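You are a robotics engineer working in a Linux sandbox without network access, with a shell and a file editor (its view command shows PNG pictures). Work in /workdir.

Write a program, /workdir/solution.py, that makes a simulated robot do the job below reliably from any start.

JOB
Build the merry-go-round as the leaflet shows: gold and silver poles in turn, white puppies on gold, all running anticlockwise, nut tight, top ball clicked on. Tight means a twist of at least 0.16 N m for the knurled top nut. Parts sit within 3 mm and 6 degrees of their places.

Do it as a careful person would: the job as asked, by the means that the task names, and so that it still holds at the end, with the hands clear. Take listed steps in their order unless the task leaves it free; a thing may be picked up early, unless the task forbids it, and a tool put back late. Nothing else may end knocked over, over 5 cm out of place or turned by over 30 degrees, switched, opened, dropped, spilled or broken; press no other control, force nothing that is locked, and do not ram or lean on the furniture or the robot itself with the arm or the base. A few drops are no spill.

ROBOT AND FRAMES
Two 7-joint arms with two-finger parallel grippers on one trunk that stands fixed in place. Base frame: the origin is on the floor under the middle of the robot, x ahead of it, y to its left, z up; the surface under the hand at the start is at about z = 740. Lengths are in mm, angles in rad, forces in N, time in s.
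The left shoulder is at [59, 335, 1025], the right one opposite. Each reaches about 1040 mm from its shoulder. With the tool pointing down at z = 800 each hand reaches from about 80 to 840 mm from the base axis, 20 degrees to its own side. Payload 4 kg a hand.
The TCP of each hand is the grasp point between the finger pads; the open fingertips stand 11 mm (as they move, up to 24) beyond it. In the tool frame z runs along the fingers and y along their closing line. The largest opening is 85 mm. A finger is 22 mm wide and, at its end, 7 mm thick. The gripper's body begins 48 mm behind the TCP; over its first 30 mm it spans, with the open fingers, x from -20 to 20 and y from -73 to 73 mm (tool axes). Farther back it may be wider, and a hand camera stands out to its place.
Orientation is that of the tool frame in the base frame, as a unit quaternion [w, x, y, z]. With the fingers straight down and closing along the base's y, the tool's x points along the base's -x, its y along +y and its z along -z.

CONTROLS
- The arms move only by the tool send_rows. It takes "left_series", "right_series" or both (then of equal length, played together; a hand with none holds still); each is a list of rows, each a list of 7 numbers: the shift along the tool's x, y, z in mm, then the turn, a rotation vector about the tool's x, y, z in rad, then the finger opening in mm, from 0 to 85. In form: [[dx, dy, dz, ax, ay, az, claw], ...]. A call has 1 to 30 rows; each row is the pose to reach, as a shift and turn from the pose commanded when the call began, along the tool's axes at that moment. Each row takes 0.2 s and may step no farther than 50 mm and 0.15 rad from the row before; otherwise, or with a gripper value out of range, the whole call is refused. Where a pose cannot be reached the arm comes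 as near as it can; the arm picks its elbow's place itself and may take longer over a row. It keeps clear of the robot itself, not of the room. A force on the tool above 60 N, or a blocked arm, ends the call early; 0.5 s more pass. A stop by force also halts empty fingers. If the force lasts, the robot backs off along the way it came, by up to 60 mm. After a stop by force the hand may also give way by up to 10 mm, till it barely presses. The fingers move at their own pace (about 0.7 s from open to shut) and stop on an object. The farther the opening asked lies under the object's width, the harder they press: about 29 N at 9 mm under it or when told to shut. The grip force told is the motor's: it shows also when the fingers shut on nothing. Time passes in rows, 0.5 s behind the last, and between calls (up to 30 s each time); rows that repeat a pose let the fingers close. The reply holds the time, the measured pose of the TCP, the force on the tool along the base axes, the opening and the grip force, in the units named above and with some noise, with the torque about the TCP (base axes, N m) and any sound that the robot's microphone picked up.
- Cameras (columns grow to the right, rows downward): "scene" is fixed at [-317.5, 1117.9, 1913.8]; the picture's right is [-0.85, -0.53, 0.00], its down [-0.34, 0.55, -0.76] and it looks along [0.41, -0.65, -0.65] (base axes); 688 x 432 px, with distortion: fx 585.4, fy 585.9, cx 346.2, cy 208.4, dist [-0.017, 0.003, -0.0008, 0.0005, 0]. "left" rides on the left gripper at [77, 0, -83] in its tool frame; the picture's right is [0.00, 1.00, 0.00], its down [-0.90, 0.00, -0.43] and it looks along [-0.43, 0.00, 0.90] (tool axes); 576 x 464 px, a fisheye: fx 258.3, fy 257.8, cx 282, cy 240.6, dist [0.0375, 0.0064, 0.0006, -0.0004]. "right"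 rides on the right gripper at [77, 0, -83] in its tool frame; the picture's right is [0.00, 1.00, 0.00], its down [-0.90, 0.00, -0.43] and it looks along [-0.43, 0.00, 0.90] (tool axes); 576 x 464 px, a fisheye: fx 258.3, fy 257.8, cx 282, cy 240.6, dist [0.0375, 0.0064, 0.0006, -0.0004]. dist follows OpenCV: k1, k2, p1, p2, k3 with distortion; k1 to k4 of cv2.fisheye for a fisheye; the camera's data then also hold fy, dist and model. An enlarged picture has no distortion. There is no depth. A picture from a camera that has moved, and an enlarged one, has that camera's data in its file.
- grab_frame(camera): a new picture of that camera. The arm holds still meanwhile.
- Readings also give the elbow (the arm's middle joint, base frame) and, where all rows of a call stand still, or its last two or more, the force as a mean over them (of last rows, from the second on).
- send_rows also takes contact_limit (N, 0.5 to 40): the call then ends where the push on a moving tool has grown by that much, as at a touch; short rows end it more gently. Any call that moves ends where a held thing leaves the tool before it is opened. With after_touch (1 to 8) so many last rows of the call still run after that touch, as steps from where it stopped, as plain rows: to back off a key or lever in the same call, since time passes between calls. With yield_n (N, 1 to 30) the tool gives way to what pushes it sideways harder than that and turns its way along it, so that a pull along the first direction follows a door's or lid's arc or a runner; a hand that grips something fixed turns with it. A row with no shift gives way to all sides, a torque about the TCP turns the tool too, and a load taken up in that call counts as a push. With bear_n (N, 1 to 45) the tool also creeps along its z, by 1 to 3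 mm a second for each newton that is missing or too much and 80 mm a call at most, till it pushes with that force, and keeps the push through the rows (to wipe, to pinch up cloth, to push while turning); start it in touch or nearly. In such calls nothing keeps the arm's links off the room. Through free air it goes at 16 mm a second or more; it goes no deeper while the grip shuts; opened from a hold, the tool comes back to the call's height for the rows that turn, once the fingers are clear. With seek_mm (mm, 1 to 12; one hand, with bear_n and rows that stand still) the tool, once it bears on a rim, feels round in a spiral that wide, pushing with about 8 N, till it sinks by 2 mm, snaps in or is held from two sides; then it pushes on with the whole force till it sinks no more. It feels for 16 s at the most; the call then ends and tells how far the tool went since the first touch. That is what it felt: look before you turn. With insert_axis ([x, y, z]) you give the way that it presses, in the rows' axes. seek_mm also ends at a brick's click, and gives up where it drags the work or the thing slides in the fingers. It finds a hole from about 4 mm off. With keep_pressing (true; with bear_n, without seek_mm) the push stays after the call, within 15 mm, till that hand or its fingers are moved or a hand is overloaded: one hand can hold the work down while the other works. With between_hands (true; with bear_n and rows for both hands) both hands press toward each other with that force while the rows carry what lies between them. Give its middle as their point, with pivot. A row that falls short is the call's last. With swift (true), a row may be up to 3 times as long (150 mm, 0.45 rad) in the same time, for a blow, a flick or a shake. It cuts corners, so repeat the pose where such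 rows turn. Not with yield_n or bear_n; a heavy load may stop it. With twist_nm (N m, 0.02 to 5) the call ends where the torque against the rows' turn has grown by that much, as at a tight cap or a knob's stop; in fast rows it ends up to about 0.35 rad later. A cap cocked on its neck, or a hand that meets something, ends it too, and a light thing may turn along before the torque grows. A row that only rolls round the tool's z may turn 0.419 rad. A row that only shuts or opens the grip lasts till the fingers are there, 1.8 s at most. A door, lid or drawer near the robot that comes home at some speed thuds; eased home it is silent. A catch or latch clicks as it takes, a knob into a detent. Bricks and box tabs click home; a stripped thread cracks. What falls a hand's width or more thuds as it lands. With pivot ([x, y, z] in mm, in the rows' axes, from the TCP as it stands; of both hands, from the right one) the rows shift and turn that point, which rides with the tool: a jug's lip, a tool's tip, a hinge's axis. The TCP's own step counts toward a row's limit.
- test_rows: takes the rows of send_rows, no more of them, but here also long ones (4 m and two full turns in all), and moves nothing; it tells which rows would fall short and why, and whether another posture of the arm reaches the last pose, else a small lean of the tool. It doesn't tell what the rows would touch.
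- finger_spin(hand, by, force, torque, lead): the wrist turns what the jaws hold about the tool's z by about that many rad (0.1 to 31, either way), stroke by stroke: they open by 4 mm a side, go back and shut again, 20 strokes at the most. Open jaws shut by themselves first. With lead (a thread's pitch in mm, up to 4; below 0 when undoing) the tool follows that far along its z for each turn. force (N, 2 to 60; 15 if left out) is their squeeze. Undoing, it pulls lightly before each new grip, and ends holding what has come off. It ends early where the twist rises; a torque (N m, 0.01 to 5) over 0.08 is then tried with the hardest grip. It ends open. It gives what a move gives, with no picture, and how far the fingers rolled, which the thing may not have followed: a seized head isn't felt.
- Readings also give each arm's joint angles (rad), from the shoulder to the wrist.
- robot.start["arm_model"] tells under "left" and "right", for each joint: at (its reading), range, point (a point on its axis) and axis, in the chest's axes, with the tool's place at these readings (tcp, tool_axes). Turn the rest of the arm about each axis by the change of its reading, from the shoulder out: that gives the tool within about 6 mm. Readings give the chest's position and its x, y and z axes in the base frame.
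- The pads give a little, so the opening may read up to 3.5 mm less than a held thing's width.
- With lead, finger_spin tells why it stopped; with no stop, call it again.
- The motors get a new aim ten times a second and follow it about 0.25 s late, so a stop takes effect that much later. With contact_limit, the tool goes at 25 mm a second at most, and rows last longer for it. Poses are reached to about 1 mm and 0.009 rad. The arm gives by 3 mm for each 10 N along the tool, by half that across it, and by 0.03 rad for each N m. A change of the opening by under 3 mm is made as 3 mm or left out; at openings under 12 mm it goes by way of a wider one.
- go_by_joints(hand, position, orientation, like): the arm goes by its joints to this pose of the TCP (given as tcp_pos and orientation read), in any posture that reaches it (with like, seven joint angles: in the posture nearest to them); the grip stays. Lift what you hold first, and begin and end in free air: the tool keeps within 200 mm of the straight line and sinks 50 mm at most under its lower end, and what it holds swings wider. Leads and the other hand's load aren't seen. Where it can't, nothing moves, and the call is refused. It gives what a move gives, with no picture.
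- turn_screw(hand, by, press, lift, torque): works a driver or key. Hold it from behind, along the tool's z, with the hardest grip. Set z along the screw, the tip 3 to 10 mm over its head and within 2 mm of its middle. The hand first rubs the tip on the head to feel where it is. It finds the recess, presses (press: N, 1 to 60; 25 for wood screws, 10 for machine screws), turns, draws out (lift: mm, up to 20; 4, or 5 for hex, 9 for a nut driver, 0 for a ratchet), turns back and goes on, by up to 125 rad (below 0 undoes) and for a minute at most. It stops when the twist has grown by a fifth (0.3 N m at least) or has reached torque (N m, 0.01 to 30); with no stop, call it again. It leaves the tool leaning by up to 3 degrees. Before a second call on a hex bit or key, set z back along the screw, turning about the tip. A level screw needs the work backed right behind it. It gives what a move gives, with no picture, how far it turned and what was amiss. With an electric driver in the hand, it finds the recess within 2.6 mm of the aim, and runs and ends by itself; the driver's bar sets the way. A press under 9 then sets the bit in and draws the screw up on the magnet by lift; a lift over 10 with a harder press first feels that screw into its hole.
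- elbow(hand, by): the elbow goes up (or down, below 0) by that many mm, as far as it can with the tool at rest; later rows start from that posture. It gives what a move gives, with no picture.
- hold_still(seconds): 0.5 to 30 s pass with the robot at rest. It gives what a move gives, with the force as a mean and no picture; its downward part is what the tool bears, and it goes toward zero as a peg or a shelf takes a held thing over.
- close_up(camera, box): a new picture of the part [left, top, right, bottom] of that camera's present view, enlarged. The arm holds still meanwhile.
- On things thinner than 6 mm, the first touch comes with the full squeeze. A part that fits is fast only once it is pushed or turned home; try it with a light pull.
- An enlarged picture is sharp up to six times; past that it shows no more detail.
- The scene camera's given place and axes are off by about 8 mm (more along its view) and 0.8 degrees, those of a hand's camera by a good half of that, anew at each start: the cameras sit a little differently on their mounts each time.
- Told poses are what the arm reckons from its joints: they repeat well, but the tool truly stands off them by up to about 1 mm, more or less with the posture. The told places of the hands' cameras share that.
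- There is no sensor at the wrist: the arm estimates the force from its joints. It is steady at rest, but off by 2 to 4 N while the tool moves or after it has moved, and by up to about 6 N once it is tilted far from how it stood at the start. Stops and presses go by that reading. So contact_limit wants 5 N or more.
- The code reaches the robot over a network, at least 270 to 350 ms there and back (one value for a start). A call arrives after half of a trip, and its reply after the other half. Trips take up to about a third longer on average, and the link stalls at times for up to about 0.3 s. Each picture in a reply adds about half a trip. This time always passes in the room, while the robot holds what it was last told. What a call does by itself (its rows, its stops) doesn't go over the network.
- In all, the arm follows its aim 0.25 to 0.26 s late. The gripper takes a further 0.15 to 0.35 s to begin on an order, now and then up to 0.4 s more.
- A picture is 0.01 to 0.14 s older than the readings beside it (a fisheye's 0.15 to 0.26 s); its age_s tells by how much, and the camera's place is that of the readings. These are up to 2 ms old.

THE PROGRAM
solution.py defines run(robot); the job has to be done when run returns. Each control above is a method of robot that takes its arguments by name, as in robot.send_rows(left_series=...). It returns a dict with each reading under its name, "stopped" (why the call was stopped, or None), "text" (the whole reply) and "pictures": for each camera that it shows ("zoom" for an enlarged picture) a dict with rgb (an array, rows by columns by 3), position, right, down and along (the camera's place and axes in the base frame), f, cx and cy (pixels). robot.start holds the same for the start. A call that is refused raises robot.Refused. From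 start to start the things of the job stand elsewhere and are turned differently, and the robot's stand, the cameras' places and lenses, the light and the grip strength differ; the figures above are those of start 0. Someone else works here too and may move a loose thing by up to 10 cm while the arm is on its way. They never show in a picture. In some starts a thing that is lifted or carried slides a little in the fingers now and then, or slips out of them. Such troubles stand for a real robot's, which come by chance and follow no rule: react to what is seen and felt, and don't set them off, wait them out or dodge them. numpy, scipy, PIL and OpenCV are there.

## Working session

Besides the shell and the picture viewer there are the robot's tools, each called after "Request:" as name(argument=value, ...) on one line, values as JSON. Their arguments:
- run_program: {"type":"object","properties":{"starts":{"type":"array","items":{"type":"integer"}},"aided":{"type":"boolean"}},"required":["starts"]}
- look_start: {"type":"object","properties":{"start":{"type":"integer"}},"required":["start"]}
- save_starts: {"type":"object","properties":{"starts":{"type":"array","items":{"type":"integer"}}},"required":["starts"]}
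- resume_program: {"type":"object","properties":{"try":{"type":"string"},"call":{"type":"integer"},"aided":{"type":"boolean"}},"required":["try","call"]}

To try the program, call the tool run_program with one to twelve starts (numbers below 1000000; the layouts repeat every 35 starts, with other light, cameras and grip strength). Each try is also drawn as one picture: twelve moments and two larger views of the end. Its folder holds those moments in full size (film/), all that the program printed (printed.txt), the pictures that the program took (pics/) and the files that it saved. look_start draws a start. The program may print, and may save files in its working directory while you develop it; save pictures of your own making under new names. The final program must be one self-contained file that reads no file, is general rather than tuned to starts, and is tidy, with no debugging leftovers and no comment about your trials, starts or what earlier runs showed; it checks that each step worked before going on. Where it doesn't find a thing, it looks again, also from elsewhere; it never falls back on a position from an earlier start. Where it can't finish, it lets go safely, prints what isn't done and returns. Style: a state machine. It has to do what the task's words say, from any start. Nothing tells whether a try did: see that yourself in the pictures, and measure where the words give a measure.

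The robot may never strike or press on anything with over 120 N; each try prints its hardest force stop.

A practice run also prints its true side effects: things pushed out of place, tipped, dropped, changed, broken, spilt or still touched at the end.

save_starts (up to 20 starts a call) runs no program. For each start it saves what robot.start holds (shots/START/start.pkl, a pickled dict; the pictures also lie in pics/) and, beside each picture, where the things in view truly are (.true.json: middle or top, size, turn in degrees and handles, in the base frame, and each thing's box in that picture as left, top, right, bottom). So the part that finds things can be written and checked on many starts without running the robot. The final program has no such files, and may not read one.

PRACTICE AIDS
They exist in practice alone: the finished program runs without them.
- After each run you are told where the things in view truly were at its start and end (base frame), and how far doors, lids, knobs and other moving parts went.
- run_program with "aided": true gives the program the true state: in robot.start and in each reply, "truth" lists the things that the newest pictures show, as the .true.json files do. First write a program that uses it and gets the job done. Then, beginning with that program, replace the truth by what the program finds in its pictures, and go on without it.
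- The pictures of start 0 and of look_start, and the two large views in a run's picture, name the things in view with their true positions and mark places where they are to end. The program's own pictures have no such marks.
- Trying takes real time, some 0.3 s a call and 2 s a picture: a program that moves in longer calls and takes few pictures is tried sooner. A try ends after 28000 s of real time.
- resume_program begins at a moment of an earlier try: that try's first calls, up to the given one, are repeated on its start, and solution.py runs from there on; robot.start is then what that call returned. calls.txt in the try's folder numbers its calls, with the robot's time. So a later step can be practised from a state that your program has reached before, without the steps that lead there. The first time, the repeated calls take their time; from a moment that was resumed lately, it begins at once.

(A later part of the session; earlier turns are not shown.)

```bash
cd /workdir/dev; cat src/70_job.py | sed -n 1,420p
```

```text
# ---------------------------------------------------------------- the job

Step = namedtuple('Step', 'state part carrier seat entry grips', defaults=[0.0, None])
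PATIENCE, PITCH = 9, 1.25
FEELERS = [0 * X] + [radius * flat(angle) for radius, count in ((2.4, 6), (4.6, 12)) for angle in np.arange(count) * 2 * np.pi / count]
TWISTS = [(16, 0.25)] * 3 + [(4, 0.25)] + [(6, 0.19)] * 2
LOOKOUTS = [(np.pi, 0.35, [(520, 390), (520, 130), (270, 130), (270, 390)]),
            (2.2, 0.2, [(560, 270), (420, 520), (400, 270), (420, 0), (220, 260)]),
            (4.1, 0.2, [(540, 450), (540, 60), (330, -30), (330, 230), (260, 480)])]


class Job:
    """The state machine. Each state is a method that returns the next state.

    survey -> calibrate -> take_stock -> next_step, which starts one of these until it comes to finish:
        choose -> aim -> inspect -> grasp -> insert -> release -> check -> done   (to build a part in)
        review <-> straighten, then done                                          (before the canopy)
        screw -> check -> done                                                    (the nut)
        look_under, which may call for unscrew and take_off and a new review      (before the ball)
    The top ball goes from release to click, and then to check.
    A state that gets stuck leads to recover -> search, and in the end to give_up.
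    """

    def __init__(self, robot):
        self.robot, self.scene = robot, Scene()
        self.scene.hands = self.hands = [Hand(robot, side, self.scene) for side in ('left', 'right')]
        self.leaflet, self.pole_tray, self.puppy_tray, self.base, self.turntable, self.canopy = self.large = [
            Thing(kind) for kind in (LEAFLET, POLE_TRAY, PUPPY_TRAY, BASE, TURNTABLE, CANOPY)]
        ring, drum, spacer, ball, nut, bead = self.small = [Thing(kind) for kind in (RING, DRUM, SPACER, BALL, NUT, BEAD)]
        self.poles = [Thing(kind) for kind in (GOLD_POLE, SILVER_POLE) * 3]
        self.puppies = [Thing(kind) for kind in (WHITE_PUPPY, BROWN_PUPPY) * 3]
        self.scene.things = self.large + self.small + self.poles + self.puppies

        def on_rod(part, height, state=self.choose):
            return Step(state, part, self.base, pose(height * Z), ROD_TOP - height)

        poles = [Step(self.choose, pole, self.turntable, socket, 14) for pole, socket in zip(self.poles, SOCKETS)]
        puppies = [Step(self.choose, puppy, pole, pose((collar - 7) * Z, turn(Z, np.pi / 2)), POLE_TOP - collar)
                   for puppy, pole, collar in zip(self.puppies, self.poles, (46, 27) * 3)]
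        top = [on_rod(self.turntable, 33, self.review), on_rod(self.canopy, 128), on_rod(bead, 176), on_rod(nut, 201),
               on_rod(nut, 192.5, self.screw), on_rod(self.turntable, 33, self.look_under)]
        self.steps = [on_rod(ring, 24), on_rod(self.turntable, 33), on_rod(drum, 60), on_rod(spacer, 104),
                      *poles, *puppies[::2], *puppies[1::2], *top, on_rod(ball, 205)]
        self.rework = [on_rod(nut, 201, self.unscrew), *[step._replace(state=self.take_off) for step in top[3:0:-1]], *top]
        self.hand, self.uncalibrated, self.views, self.crooked = self.hands[0], list(self.hands), [], []
        self.pick = self.place = self.origin = self.leaning = self.inspected = None
        self.setbacks = self.passes = self.rounds = self.reworks = 0

    @property
    def step(self):
        return self.steps[0]

    @property
    def part(self):
        return self.step.part

    @property
    def seat(self):
        return self.step.carrier.T @ self.step.seat if self.step.carrier else self.step.seat

    @property
    def face(self):
        """The topmost wide part of the merry-go-round."""
        return [thing for thing in (self.base, self.turntable, self.canopy) if thing.rides_on(self.base)][-1]

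    @property
    def demand(self):
        """The quality that a fit must have; it is eased as long as a step keeps failing."""
        return max(FAIR, GOOD - 0.04 * self.setbacks)

    def run(self):
        state = self.survey
        while state:
            state = self.enter(state)

    def enter(self, state):
        try:
            return state()
        except (Stuck, self.robot.Refused) as trouble:
            print(f'{state.__name__}: {trouble}')
            if state in (self.give_up, self.finish):
                return None
            self.setbacks += 1
            return self.recover if self.setbacks < PATIENCE + 2 else self.give_up

    # -- helpers

    def park(self, hand):
        """Takes a hand to its own side; with a load it stays low."""
        if hand.arm.side * hand.T[1, 3] < 380 or (hand.T[2, 3] < 980 and not hand.load):
            places, R = ([(450, 460, z) for z in range(850, 1050, 30)], hand.T[:3, :3]) if hand.load else ([WAITING], tool_axes(0))
            for x, y, z in places:
                poses = [pose([x, hand.arm.side * y, z], turn(Z, yaw) @ R) for yaw in np.arange(24) * np.pi / 12]
                postures = [hand.arm.posture([T], hand.angles) for T in poses]
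                best = poses[np.argmin([np.abs(angles - hand.angles).max() + 0.3 * effort for angles, effort in postures])]
                if hand.room(best) > SWING_ROOM:
                    break
            hand.travel(best)

    def nearest_hand(self, thing):
        return max(self.hands, key=lambda hand: hand.arm.side * thing.T[1, 3])

    def use(self, hand):
        """Makes this the working hand, with the other one out of its way."""
        self.park(self.hands[hand is self.hands[0]])
        self.hand = hand

    def look_round(self):
        """Pictures of the table from high above, taken by the empty hands, each time from other places."""
        yaw, tilt, places = LOOKOUTS[self.rounds % len(LOOKOUTS)]
        self.rounds, self.views = self.rounds + 1, []
        free = [hand for hand in self.hands if not hand.load]
        for hand in free:
            self.use(hand)
            for x, y in places + [(480, -90), (300, -110)] * (len(free) == 1):
                T = pose([x, hand.arm.side * y, 1085], tool_axes(yaw, tilt))
                if np.isfinite(hand.arm.posture([T])[1]) and hand.room(T) > SWING_ROOM:
                    with contextlib.suppress(Stuck):
                        hand.travel(T)
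                    self.views.append(hand.survey())

    def two_views(self, shape, T, focus, radius, tool, but, tilts=(0, -0.4)):
        """Close pictures from two sides, taken with the tool turned as it will work if that can be."""
        hand = self.hand
        yaw = heading(tool[:3, 1]) - np.pi / 2
        swings = np.roll([0, 0.8, -0.8, 1.6, -1.6, 2.4, -2.4, np.pi], -(self.setbacks // 2))
        others = [turn(Z, swing) @ tool[:3, :3] if hand.load else tool_axes(yaw + swing, tilt) for swing in swings for tilt in tilts]
        for R in [tool[:3, :3]] * (self.setbacks < 2) + others:
            poses = plan_views(hand, shape, T, focus, radius, R, but)
            if poses:
                views = []
                for at in poses:
                    hand.travel(at, [tool] if np.isfinite(hand.arm.posture([at, tool])[1]) else [])
                    views.append(hand.look(carry(T, focus), radius))
                return views
        raise Stuck('there is no clear view')

    def views_of(self, part, tool):
        return self.two_views(part.shape, part.T, part.shape.middle, part.shape.radius + 10, tool, [part])

    @staticmethod
    def missed(thing):
        thing.misses.append(thing.middle)
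        return Stuck(f'the {thing.kind.name} is not where it was')

    # -- getting to know the table

    def survey(self):
        for hand in self.hands:
            hand.glide(raised(hand.T, 1085), settle=0)
        self.look_round()
        self.scene.table = table_outline(self.views)
        for thing in self.large:
            level = TABLE if thing in self.large[:4] else None
            side = {self.pole_tray: -1, self.puppy_tray: 1}.get(thing, 0)
            found = [T for likeness, T in sightings(self.views, thing, self.scene, [thing], level) if likeness > 0.1 and side * T[1, 3] >= 0]
            if found:
                thing.put(found[0])
        for thing in self.large:
            if thing.T is None:
                raise Stuck(f'the {thing.kind.name} is not to be seen')
        return self.calibrate

    def calibrate(self):
        """Finds how a camera truly sits on its hand, from pictures of the base from all round."""
        hand, base = self.uncalibrated[-1], self.base
        self.use(hand)
        point, poses = base.middle, []
        sights = itertools.cycle([(0.3, 300, -0.35, -0.1), (-0.25, 330, 0.35, -0.5), (0.0, 390, 0, 0.1), (0.45, 310, 0.3, 0.0)])
        for yaw in np.arange(8) * np.pi / 4 + 0.3 * self.setbacks:
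            for tilt, *sight in itertools.islice(sights, 4):
                T = viewpoint(point, tool_axes(yaw, tilt), *sight)
                angles, effort = hand.arm.posture([T])
                if effort < 2.5 and T[2, 3] > 900 and hand.room(T) > 29:
                    poses.append((angles[6], T))
                    break
        views = []
        for _, T in sorted(poses, key=lambda entry: entry[0]):
            hand.travel(T)
            views.append(hand.look(point, base.shape.radius + 16))
        T, quality = calibrate(views, base.shape, pose([*point[:2], TABLE]), self.scene.solids([base]))
        if quality < self.demand - 0.05:
            hand.lens = LENS
            raise Stuck(f'the {hand.side} camera could not be calibrated')
        base.put(T)
        self.uncalibrated.pop()
        return self.calibrate if self.uncalibrated else self.take_stock

    def take_stock(self):
        for thing in self.large:
            near = best_views(self.views, thing.middle, 5)
            thing.put(fit(near, thing.shape, thing.T, [5, 5, 2, 0.002, 0.002, 0.05], self.scene.solids([thing]), 8).T)
        for tray, holders, parts in ((self.pole_tray, POLE_HOLDERS, self.poles), (self.puppy_tray, CRADLES, self.puppies)):
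            for part, holder in zip(parts, holders):
                part.put(tray.T @ holder, tray)
        self.sort_by_colour()
        find(self.views, self.small, self.scene)
        self.setbacks = 0
        return self.next_step

    def sort_by_colour(self):
        """Tells gold from silver and white from brown among the parts that wait on their trays."""
        for tray, parts in ((self.pole_tray, self.poles), (self.puppy_tray, self.puppies)):
            waiting = [part for part in parts[::2] + parts[1::2] if part.carrier is tray]
            seen = [(best_views(self.views, part.middle, 3), part.T) for part in waiting]
            if all(views for views, _ in seen):
                seen.sort(key=lambda entry: -scan(entry[0], parts[0].shape, [entry[1]], 3, 1, self.scene.solids(parts))[0])
                for part, (_, T) in zip(waiting, seen):
                    part.shift_to(T)

    # -- building a part in

    def next_step(self):
        if self.steps and not self.step.carrier:
            self.steps.pop(0)
        return self.step.state if self.steps else self.finish

    def plan(self, hands, step):
        def placing(hand, style, grip):
            seat = step.carrier.T @ step.seat if step.carrier else step.seat
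            place = plan_place(hand, step.part, style.width, grip, seat, step.entry)
            return place.cost if place else np.inf
        return plan_pick(hands, step.part, step.grips or step.part.grips, placing)

    def asides(self, part, rests):
        """Steps that set a part down at free places of the table in some of these rest poses."""
        for place in itertools.islice(self.scene.spare_places(part), 5):
            for k in (thin_out(len(rests), 6)[:5] + self.passes) % len(rests):
                yield Step(self.choose, part, None, shifted(rests[k], place - [*carry(rests[k], part.shape.middle)[:2], 0]))

    def feasible(self, steps, grips=None):
        return next((step for step in (step._replace(grips=grips) for step in steps) if self.plan(self.hands, step)), None)

    def relay(self, grips):
        """A step that sets the part down with one of these grips, best so that it can go to its seat from there; or None."""
        part = self.part
        if not plan_pick(self.hands, part, grips):
            return None
        for rests in ([rest for rest in part.kind.rests if (rest[2, 2] > 0.9) == upright] for upright in (part not in self.poles, part in self.poles)):
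            helpful = []
            for aside in self.asides(part, rests):
                with part.supposed(aside.seat):
                    if onward := self.plan(self.hands, self.step):
                        helpful.append((onward.cost + 0.05 * len(helpful), aside))
            if aside := self.feasible((aside for _, aside in sorted(helpful, key=lambda entry: entry[0])), grips):
                return aside
        as_it_lies = [[shifted(spin @ standing(part.shape, part.T[:3, :3]), lift * Z) for spin in spins(12)] for lift in (0, 8)]
        return self.feasible((aside for rests in (part.like_rests, *as_it_lies) for aside in self.asides(part, rests)), grips)

    def making_room(self):
        """A step that takes away a neighbour that hems the part in; or None."""
        part = self.part
        for other in self.small if not plan_pick(self.hands, part, part.grips) else ():
            if other is not part and other.T is not None and other.carrier is not self.base and np.linalg.norm(other.middle - part.middle) < 80:
                with other.supposed(None):
                    helps = plan_pick(self.hands, part, part.grips)
                if helps and (aside := self.feasible(self.asides(other, other.like_rests))):
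                    return aside
        return None

    def choose(self):
        """Plans how the part gets to its seat: straight, or else by way of a free place on the table."""
        part = self.part
        if part.T is None:
            raise Stuck(f'the {part.kind.name} is not to be seen')
        self.passes += 1
        if self.passes > 2 * PATIENCE:
            return self.give_up
        self.scene.slack = min(0.4 * (self.passes - 1), 0.8)
        sure = self.inspected is not None and np.allclose(self.inspected, part.middle)
        self.pick = self.plan(self.hands, self.step)
        aside = not self.pick and (self.relay(part.grips) or self.making_room() or (sure and self.relay(any_grips(self.scene, part))))
        if aside:
            self.steps.insert(0, aside)
            self.pick = self.plan(self.hands, aside)
        if sure and not self.pick:
            return self.drag
        in_the_way = np.linalg.norm(self.part.middle - carry(self.seat, self.part.shape.middle)) < 20
        return self.aim if self.pick and not in_the_way else self.inspect

    def drag(self):
        """Draws a part that cannot be gripped into the open."""
        part, self.inspected = self.part, None
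        plan = part.shape.radius < 60 and plan_drag(self.hands, part)
        if not plan:
            part.misses.append(part.middle)
            raise Stuck(f'the {part.kind.name} cannot be gripped')
        hand, tool, shift = plan
        self.use(hand)
        hand.claw = 0
        hand.travel(shifted(tool, 40 * Z), [tool, shifted(tool, shift)])
        self.descend(shifted(tool, 3 * Z))
        hand.glide(shifted(tool, -1.5 * Z), 1.5)
        hand.glide(shifted(hand.T, shift), 5, 0, contact_limit=12)
        part.put(shifted(part.T, (hand.T - tool)[:3, 3] * [1, 1, 0]))
        hand.rise(40, 10)
        return self.next_step

    def aim(self):
        """Measures where the part is to go."""
        self.use(self.pick.hand)
        hand, step, carrier = self.hand, self.step, self.step.carrier
        grip = hand.grip if hand.load else self.pick.grip
        place = plan_place(hand, self.part, self.pick.style.width, grip, self.seat, step.entry)
        tool = shifted(place.seat @ inverse(grip), Z * (step.entry + HOVER)) if place else hand.T
        if carrier is self.base:
            self.measure_rod(self.two_views(ROD_TIP, carrier.T, (ROD_TOP - 10) * Z, 26, tool, [carrier]))
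        elif carrier is self.turntable:
            self.measure_turntable(self.two_views(carrier.shape, carrier.T, step.seat[:3, 3] + 10 * Z, 35, tool, [carrier]))
        elif carrier:
            views = self.views_of(carrier, tool)
            self.measure_turntable(views)
            self.leaning, quality = self.on_turntable(views, carrier)
            if quality < self.demand:
                raise Stuck(f'the {carrier.kind.name} does not stand in its socket')
        return self.insert if hand.load else self.inspect

    def measure_rod(self, views):
        T, quality = located(views, ROD_TIP, [self.base.T], 5, [2, 2, 2, 0.001, 0.001, 0.001], self.scene.solids([self.base]))
        if quality < self.demand - 0.05:
            raise self.missed(self.base)
        self.base.put(T)
        self.base.misses.clear()

    def measure_turntable(self, views):
        table = self.turntable
        T, quality = located(views, table.shape, [table.T @ skew for skew in skews(28, 2)], 2, [1.5, 1.5, 1.5, 0.01, 0.01, 0.05],
                             self.scene.solids([table]))
        if quality < self.demand - 0.1:
            raise self.missed(table)
        swing = angle_between(T[:3, 0], table.T[:3, 0])
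        table.shift_to(T)
        if swing > 0.26:
            raise self.missed(table)
        table.misses.clear()

    def on_turntable(self, views, part, rise=2):
        """The fit of a built-in pole or puppy, which may lean and turn within the play of the socket."""
        pole = part if part in self.poles else part.carrier
        offset = inverse(pole.T) @ part.T
        starts = [T @ offset for T in leanings(pole.T)] + [part.T @ skew for skew in skews(12, 4) if part is not pole]
        return located(views, part.shape, starts, 0, [0.4, 0.4, rise, 0.04, 0.04, 0.003 if part is pole else 0.06],
                       self.scene.solids([part]), pivot=carry(inverse(offset), 5 * Z))

    def inspect(self):
        """Measures where the part lies; this may also show a grip where none was found before."""
        part = self.part
        self.use(self.pick.hand if self.pick else self.nearest_hand(part))
        T, quality = measured(self.views_of(part, self.pick.tool if self.pick else pose(part.middle, tool_axes(0))), part, self.scene)
        if quality < self.demand:
            if part.rides_on(self.base):
                part.put(part.T)
            raise self.missed(part)
        part.shift_to(self.squared(T) if part in self.poles else T)
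        part.misses.clear()
        self.inspected = part.middle
        if self.step.carrier and self.is_seated(T):
            return self.click if part.kind is BALL else self.done
        self.pick = self.pick and self.plan([self.hand], self.step)
        return self.grasp if self.pick else self.next_step

    def squared(self, T):
        """A pole's pose; in a holder of the tray it is turned as the holder is, so that the grip cannot wedge it there."""
        if all(np.linalg.norm((self.pole_tray.T @ holder - T)[:3, 3]) > 8 for holder in POLE_HOLDERS) or T[2, 2] < 0.98:
            return T
        return T @ pose(R=turn(Z, wrap(heading(self.pole_tray.T[:3, 0]) - heading(T[:3, 0]), np.pi / 2)))

    def grasp(self):
        hand, part, (_, style, flip, _, tool, opening, _) = self.hand, self.part, self.pick
        hand.claw = opening
        hand.travel(shifted(tool, Z * approach_height(part)), [tool])
        view = hand.look(part.middle, min(part.shape.radius + 8, 70))
        if fit([view], part.shape, part.T, [0.3, 0.3, 0.3, 0.002, 0.002, 0.005], self.scene.solids([part]), 1.2).quality < self.demand - 0.05:
            raise Stuck(f'the {part.kind.name} does not lie as it was measured')
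        self.descend(tool)
        hand.set_claw(0)
        if not -4.5 < hand.width - style.width < 2.5:
            raise Stuck(f'the fingers closed to {hand.width} mm on the {part.kind.name}')
        error = inverse(hand.T) @ tool
        hand.grip = pose(error[:3, 3] * [1, 0, 1], turn(Y, rotvec(error[:3, :3])[1])) @ inverse(tool) @ part.T @ flip
        hand.load, hand.held_width = part, hand.width
        self.origin, self.scene.snapped = (part.T, part.carrier), False
        part.put(None)
        hand.rise(40, 10)
        return self.insert

    def descend(self, tool):
        if self.hand.glide(shifted(tool, 4 * Z), 12, 0, contact_limit=8) or self.hand.glide(tool, 2, 2, contact_limit=8):
            raise Stuck('the fingers met something')

    def check_grip(self):
        """Measures how the part lies in the fingers, and gives the picture that shows it."""
        hand, part, style = self.hand, self.part, self.pick.style
        middle = part.shape.middle if part.shape.radius < 60 else style.point
        view = hand.look(carry(hand.T @ hand.grip, middle) - 6 * Z, min(part.shape.radius + 10, 60))
        view.screens = [(gripper(round(hand.width - 1.5)), view.tool)]
        T, quality = in_fingers(view, part.shape, hand.grip, style.point, self.scene.solids())
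        if quality < 0.35:
            raise Stuck(f'the {part.kind.name} is not seen in the fingers')
        hand.grip = inverse(view.tool) @ T
        view.screens = hand.bodies(view.tool)
        return view

    def tool_at(self, height):
        """The tool pose that holds the part at this height over its seat."""
        return shifted(self.place.seat @ inverse(self.hand.grip), height * Z)

    def lower(self, goal, step, limit):
        """Lowers the tool to the goal, or till it is blocked; tells how far above the goal it is then."""
        hand = self.hand
        while True:
            before = hand.T[2, 3]
            if not hand.glide(goal, step, 2, contact_limit=limit) or before - hand.T[2, 3] < 1.5:
                return hand.T[2, 3] - goal[2, 3]

    def engage(self, aside):
        """Brings peg and hole together, which is expected so far beside the seat; where they butt, it feels round."""
        hand, entry = self.hand, self.step.entry
        depth = min(6, entry - 0.7)
        for offset in FEELERS[:19 if self.setbacks else 7]:
```

```bash
cd /workdir/dev; cat src/70_job.py | sed -n 420,745p
```

```text
        for offset in FEELERS[:19 if self.setbacks else 7]:
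            hand.glide(shifted(self.tool_at(entry + 2.5), aside + offset), 3, 0)
            short = self.lower(shifted(self.tool_at(entry - depth), aside + offset), 1.5, 6)
            if short < 2.5:
                hand.grip = inverse(hand.T) @ shifted(hand.T @ hand.grip, -offset)
                if aside.any():
                    hand.glide(self.tool_at(entry - 7), 1)
                return
            hand.glide(shifted(hand.T, 5 * Z), 3, 0)
            if short > depth + 2:
                break
        raise Stuck(f'the {self.part.kind.name} does not go on')

    def slide_home(self, height):
        """Lowers the part to this height over its seat; where it catches on the way, it is eased a little aside."""
        goal, step = self.tool_at(height), self.step
        for offset in FEELERS[1:8] if step.carrier else [0 * X]:
            short = self.lower(goal, 6 if step.carrier else 1.5, 9)
            if short < (7 if step.entry > 20 else 3.5):
                return
            self.hand.glide(shifted(goal, 0.4 * offset + min(short + 4, max(short, step.entry - 4)) * Z), 2, 0)
        raise Stuck(f'the {self.part.kind.name} sticks')

    def stands(self, view, carrier, target, T):
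        """Whether the carrier is still where it was measured, by the close view or else by a wide one."""
        doubt, scene = [1, 1, 1, 0.005, 0.005, 0.01], self.scene
        quality = (fit([view], target, T, doubt, scene.solids([carrier])).quality
                   or fit([self.hand.survey()], self.face.shape, self.face.T, doubt, scene.solids([self.face])).quality)
        return not 0 < quality < 0.35

    def insert(self):
        hand, (_, part, carrier, _, entry, _) = self.hand, self.step
        self.place = plan_place(hand, part, self.pick.style.width, hand.grip, self.seat, entry)
        if not self.place:
            return self.set_down
        aside = np.zeros(3)
        if carrier:
            target, T = ROD_TIP if carrier is self.base else carrier.shape, self.leaning if carrier in self.poles else carrier.T
            aside[:2] = (carry(T, POLE_TOP * Z) - carry(carrier.T, POLE_TOP * Z))[:2]
        hand.travel(shifted(self.tool_at(entry + HOVER), aside), [self.tool_at(0)])
        view = self.check_grip()
        if carrier and not self.stands(view, carrier, target, T):
            raise self.missed(carrier)
        if not hand.reaches([self.tool_at(entry), self.tool_at(0)]):
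            raise Stuck('the arm cannot go down to the seat')
        if carrier:
            self.engage(aside)
        else:
            hand.glide(self.tool_at(4), 3, 0, contact_limit=8)
        self.slide_home(1.8 if carrier and (carrier is not self.base or part.kind is BALL) else 0.3)
        return self.release

    def release(self):
        hand, step = self.hand, self.step
        hand.unload()
        hand.set_claw(self.place.opening)
        step.part.put(self.place.seat, step.carrier)
        hand.glide(shifted(hand.T, Z * max(step.entry + HOVER, 35)), 20)
        return self.next_step if not step.carrier else self.click if step.part.kind is BALL else self.check

    def is_seated(self, T):
        """Whether the part is in its seat when it has this pose."""
        kind, seat = self.part.kind, self.seat
        off = carry(T, kind.shape.middle) - carry(seat, kind.shape.middle)
        errors = [inverse(seat @ spin) @ T @ flip for spin in kind.seatings for flip in kind.flips]
        return (np.linalg.norm(off[:2]) < 7 and abs(off[2]) < 3.5
                and any(error[2, 2] > np.cos(0.14) and error[0, 0] > np.cos(0.3) for error in errors))

    def sits(self, views):
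        """Whether the pictures show the part in its seat."""
        part = self.part
        if part.carrier is self.base:
            T, quality = located(views, part.shape, [part.T], 0, [0.6, 0.6, 5, 0.01, 0.01, 0.05], self.scene.solids([part]))
        else:
            T, quality = self.on_turntable(views, part, 5)
        return quality > self.demand - 0.1 and self.is_seated(T)

    def check(self):
        hand, part = self.hand, self.part
        if not (self.sits([hand.look(part.middle, part.shape.radius + 8)]) or self.sits(self.views_of(part, hand.T))):
            if self.step.state == self.choose:
                part.put(part.T)
            raise Stuck(f'the {part.kind.name} is not in its place')
        return self.done

    def done(self):
        """Takes the part as built in. A pole gets its socket's axes, from which its puppy takes the way it runs."""
        part, seat = self.part, self.seat
        part.put(pose(seat[:3, 3], turn(Z, heading(part.T[:3, 0]))) if part is self.turntable else seat, self.step.carrier)
        return self.advance()

    def advance(self):
        self.steps.pop(0)
        self.setbacks = self.passes = 0
        return self.next_step

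    # -- setting right and fastening what is built in

    def review(self):
        """Before the canopy covers them, looks for poles and puppies that stand askew within their play."""
        table, self.crooked = self.turntable, []
        self.passes += 1
        self.use(self.nearest_hand(table))
        above = pose(table.middle + 100 * Z, tool_axes(np.pi + 1.2 * (self.passes - 1)))
        views = self.two_views(table.shape, table.T, 60 * Z, 95, above, self.scene.riders(self.base))
        self.measure_turntable(views)
        for part in self.poles + self.puppies:
            T, quality = self.on_turntable(views, part)
            if quality < self.demand - 0.1:
                T, quality = self.on_turntable(self.views_of(part, self.hand.T), part)
            if quality < self.demand - 0.1:
                raise Stuck(f'a {part.kind.name} is not seen in its place')
            if part in self.poles and angle_between(T[:3, 2], Z) > 0.03:
                self.crooked.append((part, T, POLE_TIP_GRIPS))
            elif part in self.puppies and twist(T, part.T) > 0.055:
                self.crooked.append((part, T, PUPPY_GRIPS))
        return self.straighten if self.crooked and self.passes <= 5 else self.advance()

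    def straighten(self):
        """Takes a part as it stands, moves it to where it should stand and lets go."""
        part, T, grips = self.crooked.pop()
        pick = plan_pick(self.hands, part, grips)
        if pick:
            self.use(pick.hand)
            hand, tool = self.hand, between(pick.tool, T @ inverse(part.T) @ pick.tool, 0.7)
            hand.claw = pick.opening
            hand.travel(shifted(tool, Z * approach_height(part)), [tool])
            self.descend(tool)
            hand.set_claw(0)
            hand.glide(pick.tool, 1)
            hand.set_claw(pick.opening)
            hand.rise(40, 15)
        return self.straighten if self.crooked else self.review

    def come_to(self, grips, shut=False):
        """Measures the part that sits on the top of the rod and brings the fingers to it."""
        part = self.part
        pick = plan_pick(self.hands, part, grips)
        if not pick:
            raise Stuck(f'the {part.kind.name} is out of reach')
        self.use(pick.hand)
        views = self.views_of(part, pick.tool)
        T, quality = best_of(located(views, part.shape, [shifted(part.T, -sunk * Z)], 4, [2, 2, 3, 0.01, 0.01, 0.001],
                                     self.scene.solids([part])) for sunk in (0, 4, 8))
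        if quality < self.demand:
            raise self.missed(self.base)
        shift = carry(T, part.shape.middle) - part.middle
        self.base.put(shifted(self.base.T, shift * [1, 1, 0]))
        self.base.misses.clear()
        part.shift_to(shifted(part.T, shift * Z))
        tool, self.hand.claw = shifted(pick.tool, shift), 0 if shut else pick.opening
        self.hand.travel(shifted(tool, 25 * Z), [tool])
        self.descend(tool)

    def screw(self):
        """Turns the nut till the twist rises well over what counts as tight."""
        self.come_to(NUT.grips[:1])
        hand = self.hand
        for by, torque in TWISTS:
            stopped = hand.read(self.robot.finger_spin(hand=hand.side, by=by, lead=PITCH, torque=torque))['stopped']
            if stopped:
                break
        hand.claw = hand.width
        hand.rise(35, 20)
        if 'torque asked' not in (stopped or ''):
            raise Stuck(f'the nut is not tight: {stopped}')
        self.part.put(self.seat, self.base)
        return self.check

    def is_askew(self, puppy):
        """Whether pictures from the side show a puppy under the canopy to be near the end of what is allowed."""
        pole, inward = puppy.carrier, heading(self.base.middle - puppy.middle)
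        self.use(self.nearest_hand(puppy))
        try:
            views = self.two_views(puppy.shape, puppy.T, carry(inverse(puppy.T), pole.middle - 8 * Z), 52,
                                   pose(puppy.middle, tool_axes(inward, -0.6)), [puppy], (-0.6, -0.4))
            self.measure_turntable(views)
        except Stuck as trouble:
            print(f'a {puppy.kind.name} could not be looked at again: {trouble}')
            return False
        T, quality = self.on_turntable(views, puppy)
        return quality > self.demand - 0.1 and (twist(T, puppy.T) > 0.09 or angle_between(T[:3, 2], Z) > 0.045)

    def look_under(self):
        """Work on the rod may jolt a pole or puppy askew; then the top comes off again to set that right."""
        if not any(self.is_askew(puppy) for puppy in sorted(self.puppies, key=lambda puppy: -self.hand.arm.side * puppy.middle[1])):
            return self.advance()
        self.reworks += 1
        if self.reworks > 3:
            print('Not done: a puppy still stands askew')
        else:
            self.steps[1:1] = self.rework
        return self.advance()

    def unscrew(self):
        """Undoes the nut till it lies loose on the end of the rod."""
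        self.come_to(NUT.grips[:1])
        hand = self.hand
        for _ in range(5):
            stopped = hand.read(self.robot.finger_spin(hand=hand.side, by=-16, lead=-PITCH, torque=0.6))['stopped']
            if stopped:
                break
        hand.open_by(12)
        hand.rise(35, 20)
        self.part.put(self.seat, self.base)
        if stopped and 'come off' not in stopped and 'on nothing' not in stopped:
            raise Stuck(f'the nut does not come off: {stopped}')
        return self.check

    def take_off(self):
        """Sets a part that is on the rod aside."""
        if np.linalg.norm((self.part.middle - self.base.middle)[:2]) > 20:
            return self.advance()
        aside = self.feasible(self.asides(self.part, UPRIGHT))
        if not aside:
            raise Stuck(f'there is no room for the {self.part.kind.name}')
        self.steps.insert(0, aside)
        return self.choose

    def click(self):
        """Presses on the ball with the shut fingertips till it is heard to snap in."""
        self.part.put(self.seat, self.base)
        if not self.scene.snapped:
            self.come_to(PRESS_ON_BALL, shut=True)
            self.hand.press_home()
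            self.hand.rise(50, 10)
        if not self.scene.snapped:
            raise Stuck('the ball does not click')
        self.part.put(self.seat, self.base)
        return self.check

    def finish(self):
        for hand in self.hands:
            self.park(hand)

    # -- trouble

    def recover(self):
        hand, part = self.hand, self.part
        if not hand.load and hand.claw == 0:
            hand.open_by(8)
        if hand.room(hand.T) < 9:
            hand.rise(20, 10)
        if self.setbacks >= PATIENCE:
            return self.give_up
        if self.uncalibrated:
            return self.survey
        if hand.load:
            return self.aim if self.setbacks % 2 and not (self.base.misses or self.turntable.misses) else self.search
        if hand.lost:
            hand.lost = False
            for T, carrier in (self.origin, (self.seat, None)):
                if np.linalg.norm((part.middle - carry(T, part.shape.middle))[:2]) < 12:
                    part.put(T, carrier)
                    return self.next_step
            part.put(resting(part.shape, UPRIGHT, part.middle, self.scene.floors(part.middle, 0, [part]))[0])
            return self.search
        amiss = part.T is None or any(thing.misses for thing in self.scene.things)
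        return self.search if amiss or self.setbacks % 2 == 0 else self.next_step

    def search(self):
        """Looks over the table for whatever is no longer where it was."""
        scene = self.scene
        self.look_round()
        self.find_base()
        if self.face is self.turntable:
            self.count_sockets()
        loose = [thing for thing in scene.things if not thing.rides_on(self.base) and all(thing is not hand.load for hand in self.hands)]
        for thing in self.large:
            if thing in loose and (thing.misses or presence(self.views, thing, scene) < 0.25):
                find(self.views, [thing], scene, TABLE if thing in self.large[:3] else None)
        muddled = any(len(thing.misses) > 1 for thing in self.small)
        find(self.views, [thing for thing in loose if thing not in self.large and (
            thing.misses or (muddled and thing in self.small) or presence(self.views, thing, scene) < 0.25)], scene)
        self.sort_by_colour()
        return self.aim if self.pick and self.pick.hand.load else self.next_step

    def find_base(self):
        """Finds the base by the topmost wide part that it carries."""
        face = self.face
        base, before, carrier = self.base.T, face.T, face.carrier
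        if self.base.misses or face.misses or presence(self.views, face, self.scene) < 0.25:
            find(self.views, [face], self.scene, before[2, 3])
            after = face.T
            swing = wrap(heading(after[:3, 0]) - heading(before[:3, 0]), np.pi / 3) * (face is self.turntable)
            face.put(before, carrier)
            self.base.put(pose([*after[:2, 3], base[2, 3]], turn(Z, swing) @ base[:3, :3]))

    def count_sockets(self):
        """The turntable looks the same after a sixth of a turn; what stands on it tells which socket is which."""
        table = self.turntable
        riders, merits = [part for part in self.poles + self.puppies if part.rides_on(table)], []
        poses = [table.T @ spin for spin in spins(6)]
        for T in poses:
            with table.supposed(T):
                merits.append(sum(presence(self.views, part, self.scene) for part in riders))
        if max(merits) > 1.15 * merits[0] + 0.05:
            table.shift_to(poses[np.argmax(merits)])

    def set_down(self):
        """Puts a part that cannot be built in as it is held on a free place of the table."""
        hand, part = self.hand, self.part
        held = hand.T @ hand.grip
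        rest = max(part.kind.rests, key=lambda rest: rest[2, :3] @ held[2, :3] + 0.01 * np.trace(rest[:3, :3].T @ held[:3, :3]))
        for aside in self.asides(part, [rest]):
            if plan_place(hand, part, self.pick.style.width, hand.grip, aside.seat, 0.0):
                self.steps[:not self.step.carrier] = [aside]
                return self.insert
        raise Stuck(f'there is no room for the {part.kind.name}')

    def give_up(self):
        print('Not done:', ', '.join(f'{step.part.kind.name} ({step.state.__name__})' for step in self.steps if step.carrier))
        for hand in self.hands:
            if hand.load:
                hand.glide(shifted(hand.T, Z * (TABLE - hand.T[2, 3])), 6, 0, contact_limit=7)
                hand.unload()
                hand.open_by(10)
                hand.rise(60, 15)
        return self.finish


def run(robot):
    Job(robot).run()
```

```bash
cd /workdir/dev; cat src/00_header.py src/50_hand.py
```

```text
"""Builds the puppy merry-go-round as its leaflet shows.

Every part has a geometric model. The hand cameras find the parts by colour and then measure them by
fitting the models' edges to close pictures. Grips, views and paths are chosen by testing a model of
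the gripper against those of the things. The class Job at the end is the state machine.
"""
import contextlib
import functools
import itertools
from collections import Counter, namedtuple

import cv2
import numpy as np
from scipy.spatial import KDTree
from scipy.spatial.transform import Rotation
# ---------------------------------------------------------------- hands

SWING_ROOM, ABOVE_ALL = 22.0, 1165.0


class Stuck(Exception):
    """A step could not be carried out as planned."""


class Scene:
    """What is known of the things on the table. `slack` is how much of the usual distance to them may be given up."""

    def __init__(self):
        self.things, self.hands, self.table, self.snapped, self.slack = [], [], None, False, 0.0

    def solids(self, but=()):
        return [(thing.shape, thing.T) for thing in self.things if thing.T is not None and thing not in but]

    def riders(self, carrier):
        return [thing for thing in self.things if thing.rides_on(carrier)]

    def within_reach(self, point):
        return any(np.linalg.norm((point - hand.arm.shoulder)[:2]) < 740 for hand in self.hands)

    def inside_table(self, point):
        return cv2.pointPolygonTest(self.table, (float(point[0]), float(point[1])), True)

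    def floor(self, points, but=()):
        """The height at which a thing would come to lie under each of these points."""
        decks = [thing.T[2, 3] + thing.kind.deck(*np.moveaxis(carry(inverse(thing.T), points)[..., :2], -1, 0))
                 for thing in self.things if thing.kind.deck and thing.T is not None and thing not in but]
        return np.max([np.full(points.shape[:-1], TABLE), *decks], axis=0)

    def floors(self, place, reach, but):
        """The heights that the floor has within this reach of the place."""
        heights = self.floor(place + reach * np.array([0 * X, X, -X, Y, -Y]), but)
        return [height for k, height in enumerate(heights) if (np.abs(heights[:k] - height) > 6).all()]

    def spare_places(self, part):
        """Places on the table that are free for the part, the roomiest and handiest first."""
        taken = np.concatenate([carry(T, shape.skin[::5, 0]) for shape, T in self.solids([part])])[:, :2]
        size, merits = part.shape.radius, []
        for place in (np.array([x, y, TABLE]) for x in range(240, 700, 20) for y in range(-560, 561, 20)):
            room = min(np.linalg.norm(taken - place[:2], axis=1).min() - size, 2 * self.inside_table(place) - 1.5 * size)
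            if room > 10:
                merits.append((min(room, 90) - 0.1 * np.hypot(place[0] - 430, abs(place[1]) - 200), place))
        places = [place for _, place in sorted(merits, key=lambda entry: -entry[0])]
        while places:
            yield places[0]
            places = [place for place in places if np.linalg.norm(place - places[0]) > 70]

    def clearance(self, points, margins, but=()):
        """The least distance of the points from the table and the things, beyond their margins."""
        least = (points[:, 2] - TABLE - margins).min()
        low, high = points.min(0), points.max(0)
        for shape, T in self.solids(but):
            middle = carry(T, shape.middle)
            if np.linalg.norm(middle - np.clip(middle, low, high)) < shape.radius + 30:
                local = carry(inverse(T), points)
                near = (np.abs(local - shape.middle) < shape.half + 30 + margins[:, None]).all(1)
                if near.any():
                    least = min(least, (shape.distance(local[near]) - margins[near]).min())
        return min(least, 30)


def between(start, end, share):
    swing = rotvec(start[:3, :3].T @ end[:3, :3])
    return pose(start[:3, 3] + share * (end[:3, 3] - start[:3, 3]), start[:3, :3] @ turn(swing, share))


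def steps_between(start, end, length, angle):
    return max(1, int(np.ceil(max(np.linalg.norm(end[:3, 3] - start[:3, 3]) / length,
                                  np.linalg.norm(rotvec(start[:3, :3].T @ end[:3, :3])) / angle))))


def raised(T, level):
    return shifted(T, Z * max(0.0, level - T[2, 3]))


class Hand:
    """One arm with its gripper and camera. It holds `load`, whose pose in the tool frame is `grip`."""

    def __init__(self, robot, side, scene):
        self.robot, self.side, self.scene = robot, side, scene
        start = robot.start
        self.arm = Arm(start['arm_model'][side], pose(start['chest position'], orthonormal(np.transpose(start['chest axes']))))
        self.fisheye = start['pictures'][side]
        self.green = table_colour(self.fisheye['rgb'])
        self.lens, self.claw, self.load, self.grip, self.held_width = LENS, 85.0, None, None, 0.0
        self.lost, self.dice = False, np.random.default_rng(0)
        self.read(start)

    def read(self, reply):
        w, x, y, z = reply[self.side + '_orientation']
        self.T = pose(reply[self.side + '_tcp_pos'], Rotation.from_quat([x, y, z, w]).as_matrix())
        self.angles = np.array(reply[self.side + '_joint angles'])
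        self.width, self.force = reply[self.side + '_width'], np.array(reply[self.side + '_contact_force'])
        self.scene.snapped |= 'snap' in str(reply.get('heard'))
        if self.load and (self.width < self.held_width - 2.5 or 'left the tool' in (reply['stopped'] or '')):
            self.lost = True
            raise Stuck(f'the {self.unload().kind.name} slipped out of the fingers')
        return reply

    def unload(self):
        """Takes note that the load is no longer held, and gives it."""
        part, self.load = self.load, None
        part.put(self.T @ self.grip)
        return part

    def row(self, T):
        step = inverse(self.T) @ T
        return [*step[:3, 3].tolist(), *rotvec(step[:3, :3]).tolist(), float(self.claw)]

    def send(self, rows, **options):
        return self.read(self.robot.send_rows(**{self.side + '_series': rows}, **options))

    def glide(self, goal, step=45.0, settle=2, **options):
        """Moves the tool straight to the goal; tells why it stopped short, if it did."""
        while True:
            count = steps_between(self.T, goal, step, 0.14)
            rows = [self.row(between(self.T, goal, k / count)) for k in range(1, count + 1)]
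            last = count + settle <= 30
            stopped = self.send(rows + rows[-1:] * settle if last else rows[:25], **options)['stopped']
            if stopped or last:
                return stopped

    def set_claw(self, opening):
        self.claw = float(np.clip(opening, 0, 85))
        self.send([self.row(self.T)] * 2)

    def open_by(self, gap):
        self.set_claw(max(self.width, 6) + gap)

    def press_home(self):
        """Pushes down ever harder, till what is under the fingers snaps in."""
        rest, top = self.force[2], self.T[2, 3]
        while not self.scene.snapped and self.force[2] - rest < 48 and top - self.T[2, 3] < 14:
            self.send([self.row(shifted(self.T, -1.5 * Z))] * 2)

    def reaches(self, poses):
        return 'short' not in self.robot.test_rows(**{self.side + '_series': [self.row(T) for T in poses]})['text']

    def bodies(self, T):
        held = [(self.load.shape, T @ self.grip)] if self.load else []
        return [(gripper(round(min(self.width, 85))), T)] + held

    def room(self, T, joints=None, but=()):
        """How far the hand, its load and its forearm would be from everything else."""
        points = np.concatenate([carry(place, shape.skin[::3, 0]) for shape, place in self.bodies(T)])
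        margins = np.zeros(len(points))
        if joints is not None:
            points = np.concatenate([points, np.linspace(joints[1], joints[2], 12)])
            margins = np.concatenate([margins, np.full(12, 48.0)])
        other = next(hand for hand in self.scene.hands if hand is not self)
        corners = [other.arm.shoulder - 250 * Z, *other.arm.forward(other.angles)[1], other.T[:3, 3]]
        limbs = np.concatenate([np.linspace(start, end, 6) for start, end in itertools.pairwise(corners)])
        apart = np.linalg.norm(points[::10, None] - limbs, axis=2).min() - 110
        return min(apart, self.scene.clearance(points, margins, but))

    def line_room(self, start, end, but=()):
        count = steps_between(start, end, 12, 0.1)
        return min(self.room(between(start, end, k / count), but=but) for k in range(1, count + 1))

    def swing_is_free(self, first, last):
        count = int(np.abs(last - first).max() / 0.06) + 2
        path = [self.arm.forward(angles) for angles in np.linspace(first, last, count)]
        places = np.array([T[:3, 3] for T, _ in path])
        if (np.linalg.norm(places - np.linspace(places[0], places[-1], count), axis=1).max() > 170
                or places[:, 2].min() < min(places[0, 2], places[-1, 2]) - 40):
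            return False
        return all(self.room(T, joints) > SWING_ROOM for T, joints in path)

    def swing(self, goal, angles, splits=2):
        """Goes by the joints to the goal; in halves, if the robot finds no way at one go."""
        x, y, z, w = Rotation.from_matrix(goal[:3, :3]).as_quat().tolist()
        try:
            self.read(self.robot.go_by_joints(hand=self.side, position=goal[:3, 3].tolist(), orientation=[w, x, y, z],
                                              like=angles.tolist()))
        except self.robot.Refused:
            if not splits:
                raise Stuck(f'the {self.side} arm finds no way') from None
            halfway = (self.angles + angles) / 2
            self.swing(self.arm.forward(halfway)[0], halfway, splits - 1)
            self.swing(goal, angles, splits - 1)

    def unflip(self):
        """Leaves a posture with the wrist bent backward; only rows take the wrist through its straight position."""
        bends = [np.r_[self.angles[:4], 0, bend, self.angles[6]] for bend in np.linspace(-0.4, 0.6, 11)]
        self.swing(self.arm.forward(bends[0])[0], bends[0])
        self.send([self.row(self.arm.forward(angles)[0]) for angles in bends])
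        if self.angles[5] < 0:
            raise Stuck(f'the {self.side} wrist stays bent backward')

    def rise(self, least, step):
        """Goes straight up by this much or more, till the hand and its load are in the clear."""
        height = least
        while height < 230 and self.room(shifted(self.T, Z * height)) < 9:
            height += 10
        while height > 10 and not np.isfinite(self.arm.posture([shifted(self.T, Z * height)])[1]):
            height -= 10
        if self.glide(shifted(self.T, Z * height), step):
            raise Stuck(f'the {self.side} hand is caught')

    def gates(self, T, then=()):
        """For ever higher levels, a pose over T up to there that the arm can get to from T in a straight line.

        Where the arm is too short for that, the pose is drawn in toward the shoulder.
        """
        least, gate = min(2, self.room(T) - 1), T
        inward = unit((self.arm.shoulder - T[:3, 3]) * [1, 1, 0])
        for level in np.arange(780, 1240, 30):
            for back in (0, 40, 90) if level > T[2, 3] else ():
                higher = shifted(raised(T, level), back * inward)
                if np.isfinite(self.arm.posture([higher, T, *then])[1]):
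                    if self.line_room(T if back else gate, higher) > least:
                        gate = higher
                    break
            yield gate

    def route(self, first, last, detours):
        """Postures that lead freely from the first to the last, straight or by way of one more; or None."""
        if self.swing_is_free(first, last):
            return [last]
        steepest = max(-0.5, *(self.arm.forward(angles)[0][2, 2] + 0.1 for angles in (first, last)))
        for spread in np.linspace(0.1, 0.5, detours):
            via = (first + last) / 2 + spread * self.dice.normal(size=7) * [1, 1, 0.6, 1, 0.6, 1, 0]
            T, joints = self.arm.forward(via)
            if ((via > self.arm.low + 0.15) & (via < self.arm.high - 0.15)).all() and T[2, 2] < steepest and joints[1, 2] > 1080:
                if self.room(T, joints) > 28 and self.swing_is_free(first, via) and self.swing_is_free(via, last):
                    return [via, last]
        return None

    def travel(self, goal, then=()):
        """Takes the tool through free air to the goal, in a posture from which it can go on to `then`.

        It takes the lowest free way; far above all things, the choice of the way may be left to the robot.
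        """
        angles, strain = self.arm.posture([goal, *then], self.angles)
        if not np.isfinite(strain):
            raise Stuck(f'the {self.side} arm does not reach there')
        margin = min(10, self.room(self.T) - 1, self.room(goal) - 1)
        if (np.abs(angles - self.angles).max() < 0.8 and self.line_room(self.T, goal) > margin
                and self.reaches([goal, *then])):
            return self.arrive(goal)
        tried = None
        for detours in (0, 25):
            for start, end in zip(self.gates(self.T), self.gates(goal, then)):
                if tried == (start[2, 3], end[2, 3]) or min(self.room(start), self.room(end)) < SWING_ROOM:
                    continue
                tried = start[2, 3], end[2, 3]
                last = self.arm.posture([end, goal, *then], self.angles)[0]
                if not self.route(self.arm.nearest(start, self.angles), last, detours):
                    continue
                if start[2, 3] > self.T[2, 3]:
                    self.glide(start, settle=0)
                route = self.route(self.angles, last, 4 * detours)
                if route:
                    for via in route[:-1]:
                        self.swing(self.arm.forward(via)[0], via)
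                    self.swing(end, last)
                    return self.arrive(goal)
        if min(start[2, 3], end[2, 3]) < ABOVE_ALL:
            raise Stuck(f'the {self.side} arm has no free way')
        self.glide(start, settle=0)
        if self.angles[5] < 0:
            self.unflip()
            return self.travel(goal, then)
        self.swing(end, self.arm.posture([end, goal, *then], self.angles)[0], 0)
        return self.arrive(goal)

    def arrive(self, goal):
        stopped = self.glide(goal)
        if stopped or np.linalg.norm(self.T[:3, 3] - goal[:3, 3]) > 4:
            raise Stuck(f'the {self.side} arm did not arrive: {stopped}')

    def survey(self):
        return View(self.robot.grab_frame(camera=self.side)['pictures'][self.side], self)

    def look(self, point, radius):
        """An enlarged picture of the ball of this radius round the point."""
        local = carry(inverse(self.T @ self.lens), point)
        size = np.array(self.fisheye['rgb'].shape[1::-1])
        half = np.clip(self.fisheye['f'] * radius / np.linalg.norm(local), 48, 200)
        middle = np.clip(pixels(self.fisheye, local), half, size - half)
        box = np.round([*(middle - half), *(middle + half)]).astype(int).tolist()
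        return View(self.robot.close_up(camera=self.side, box=box)['pictures']['zoom'], self)
```

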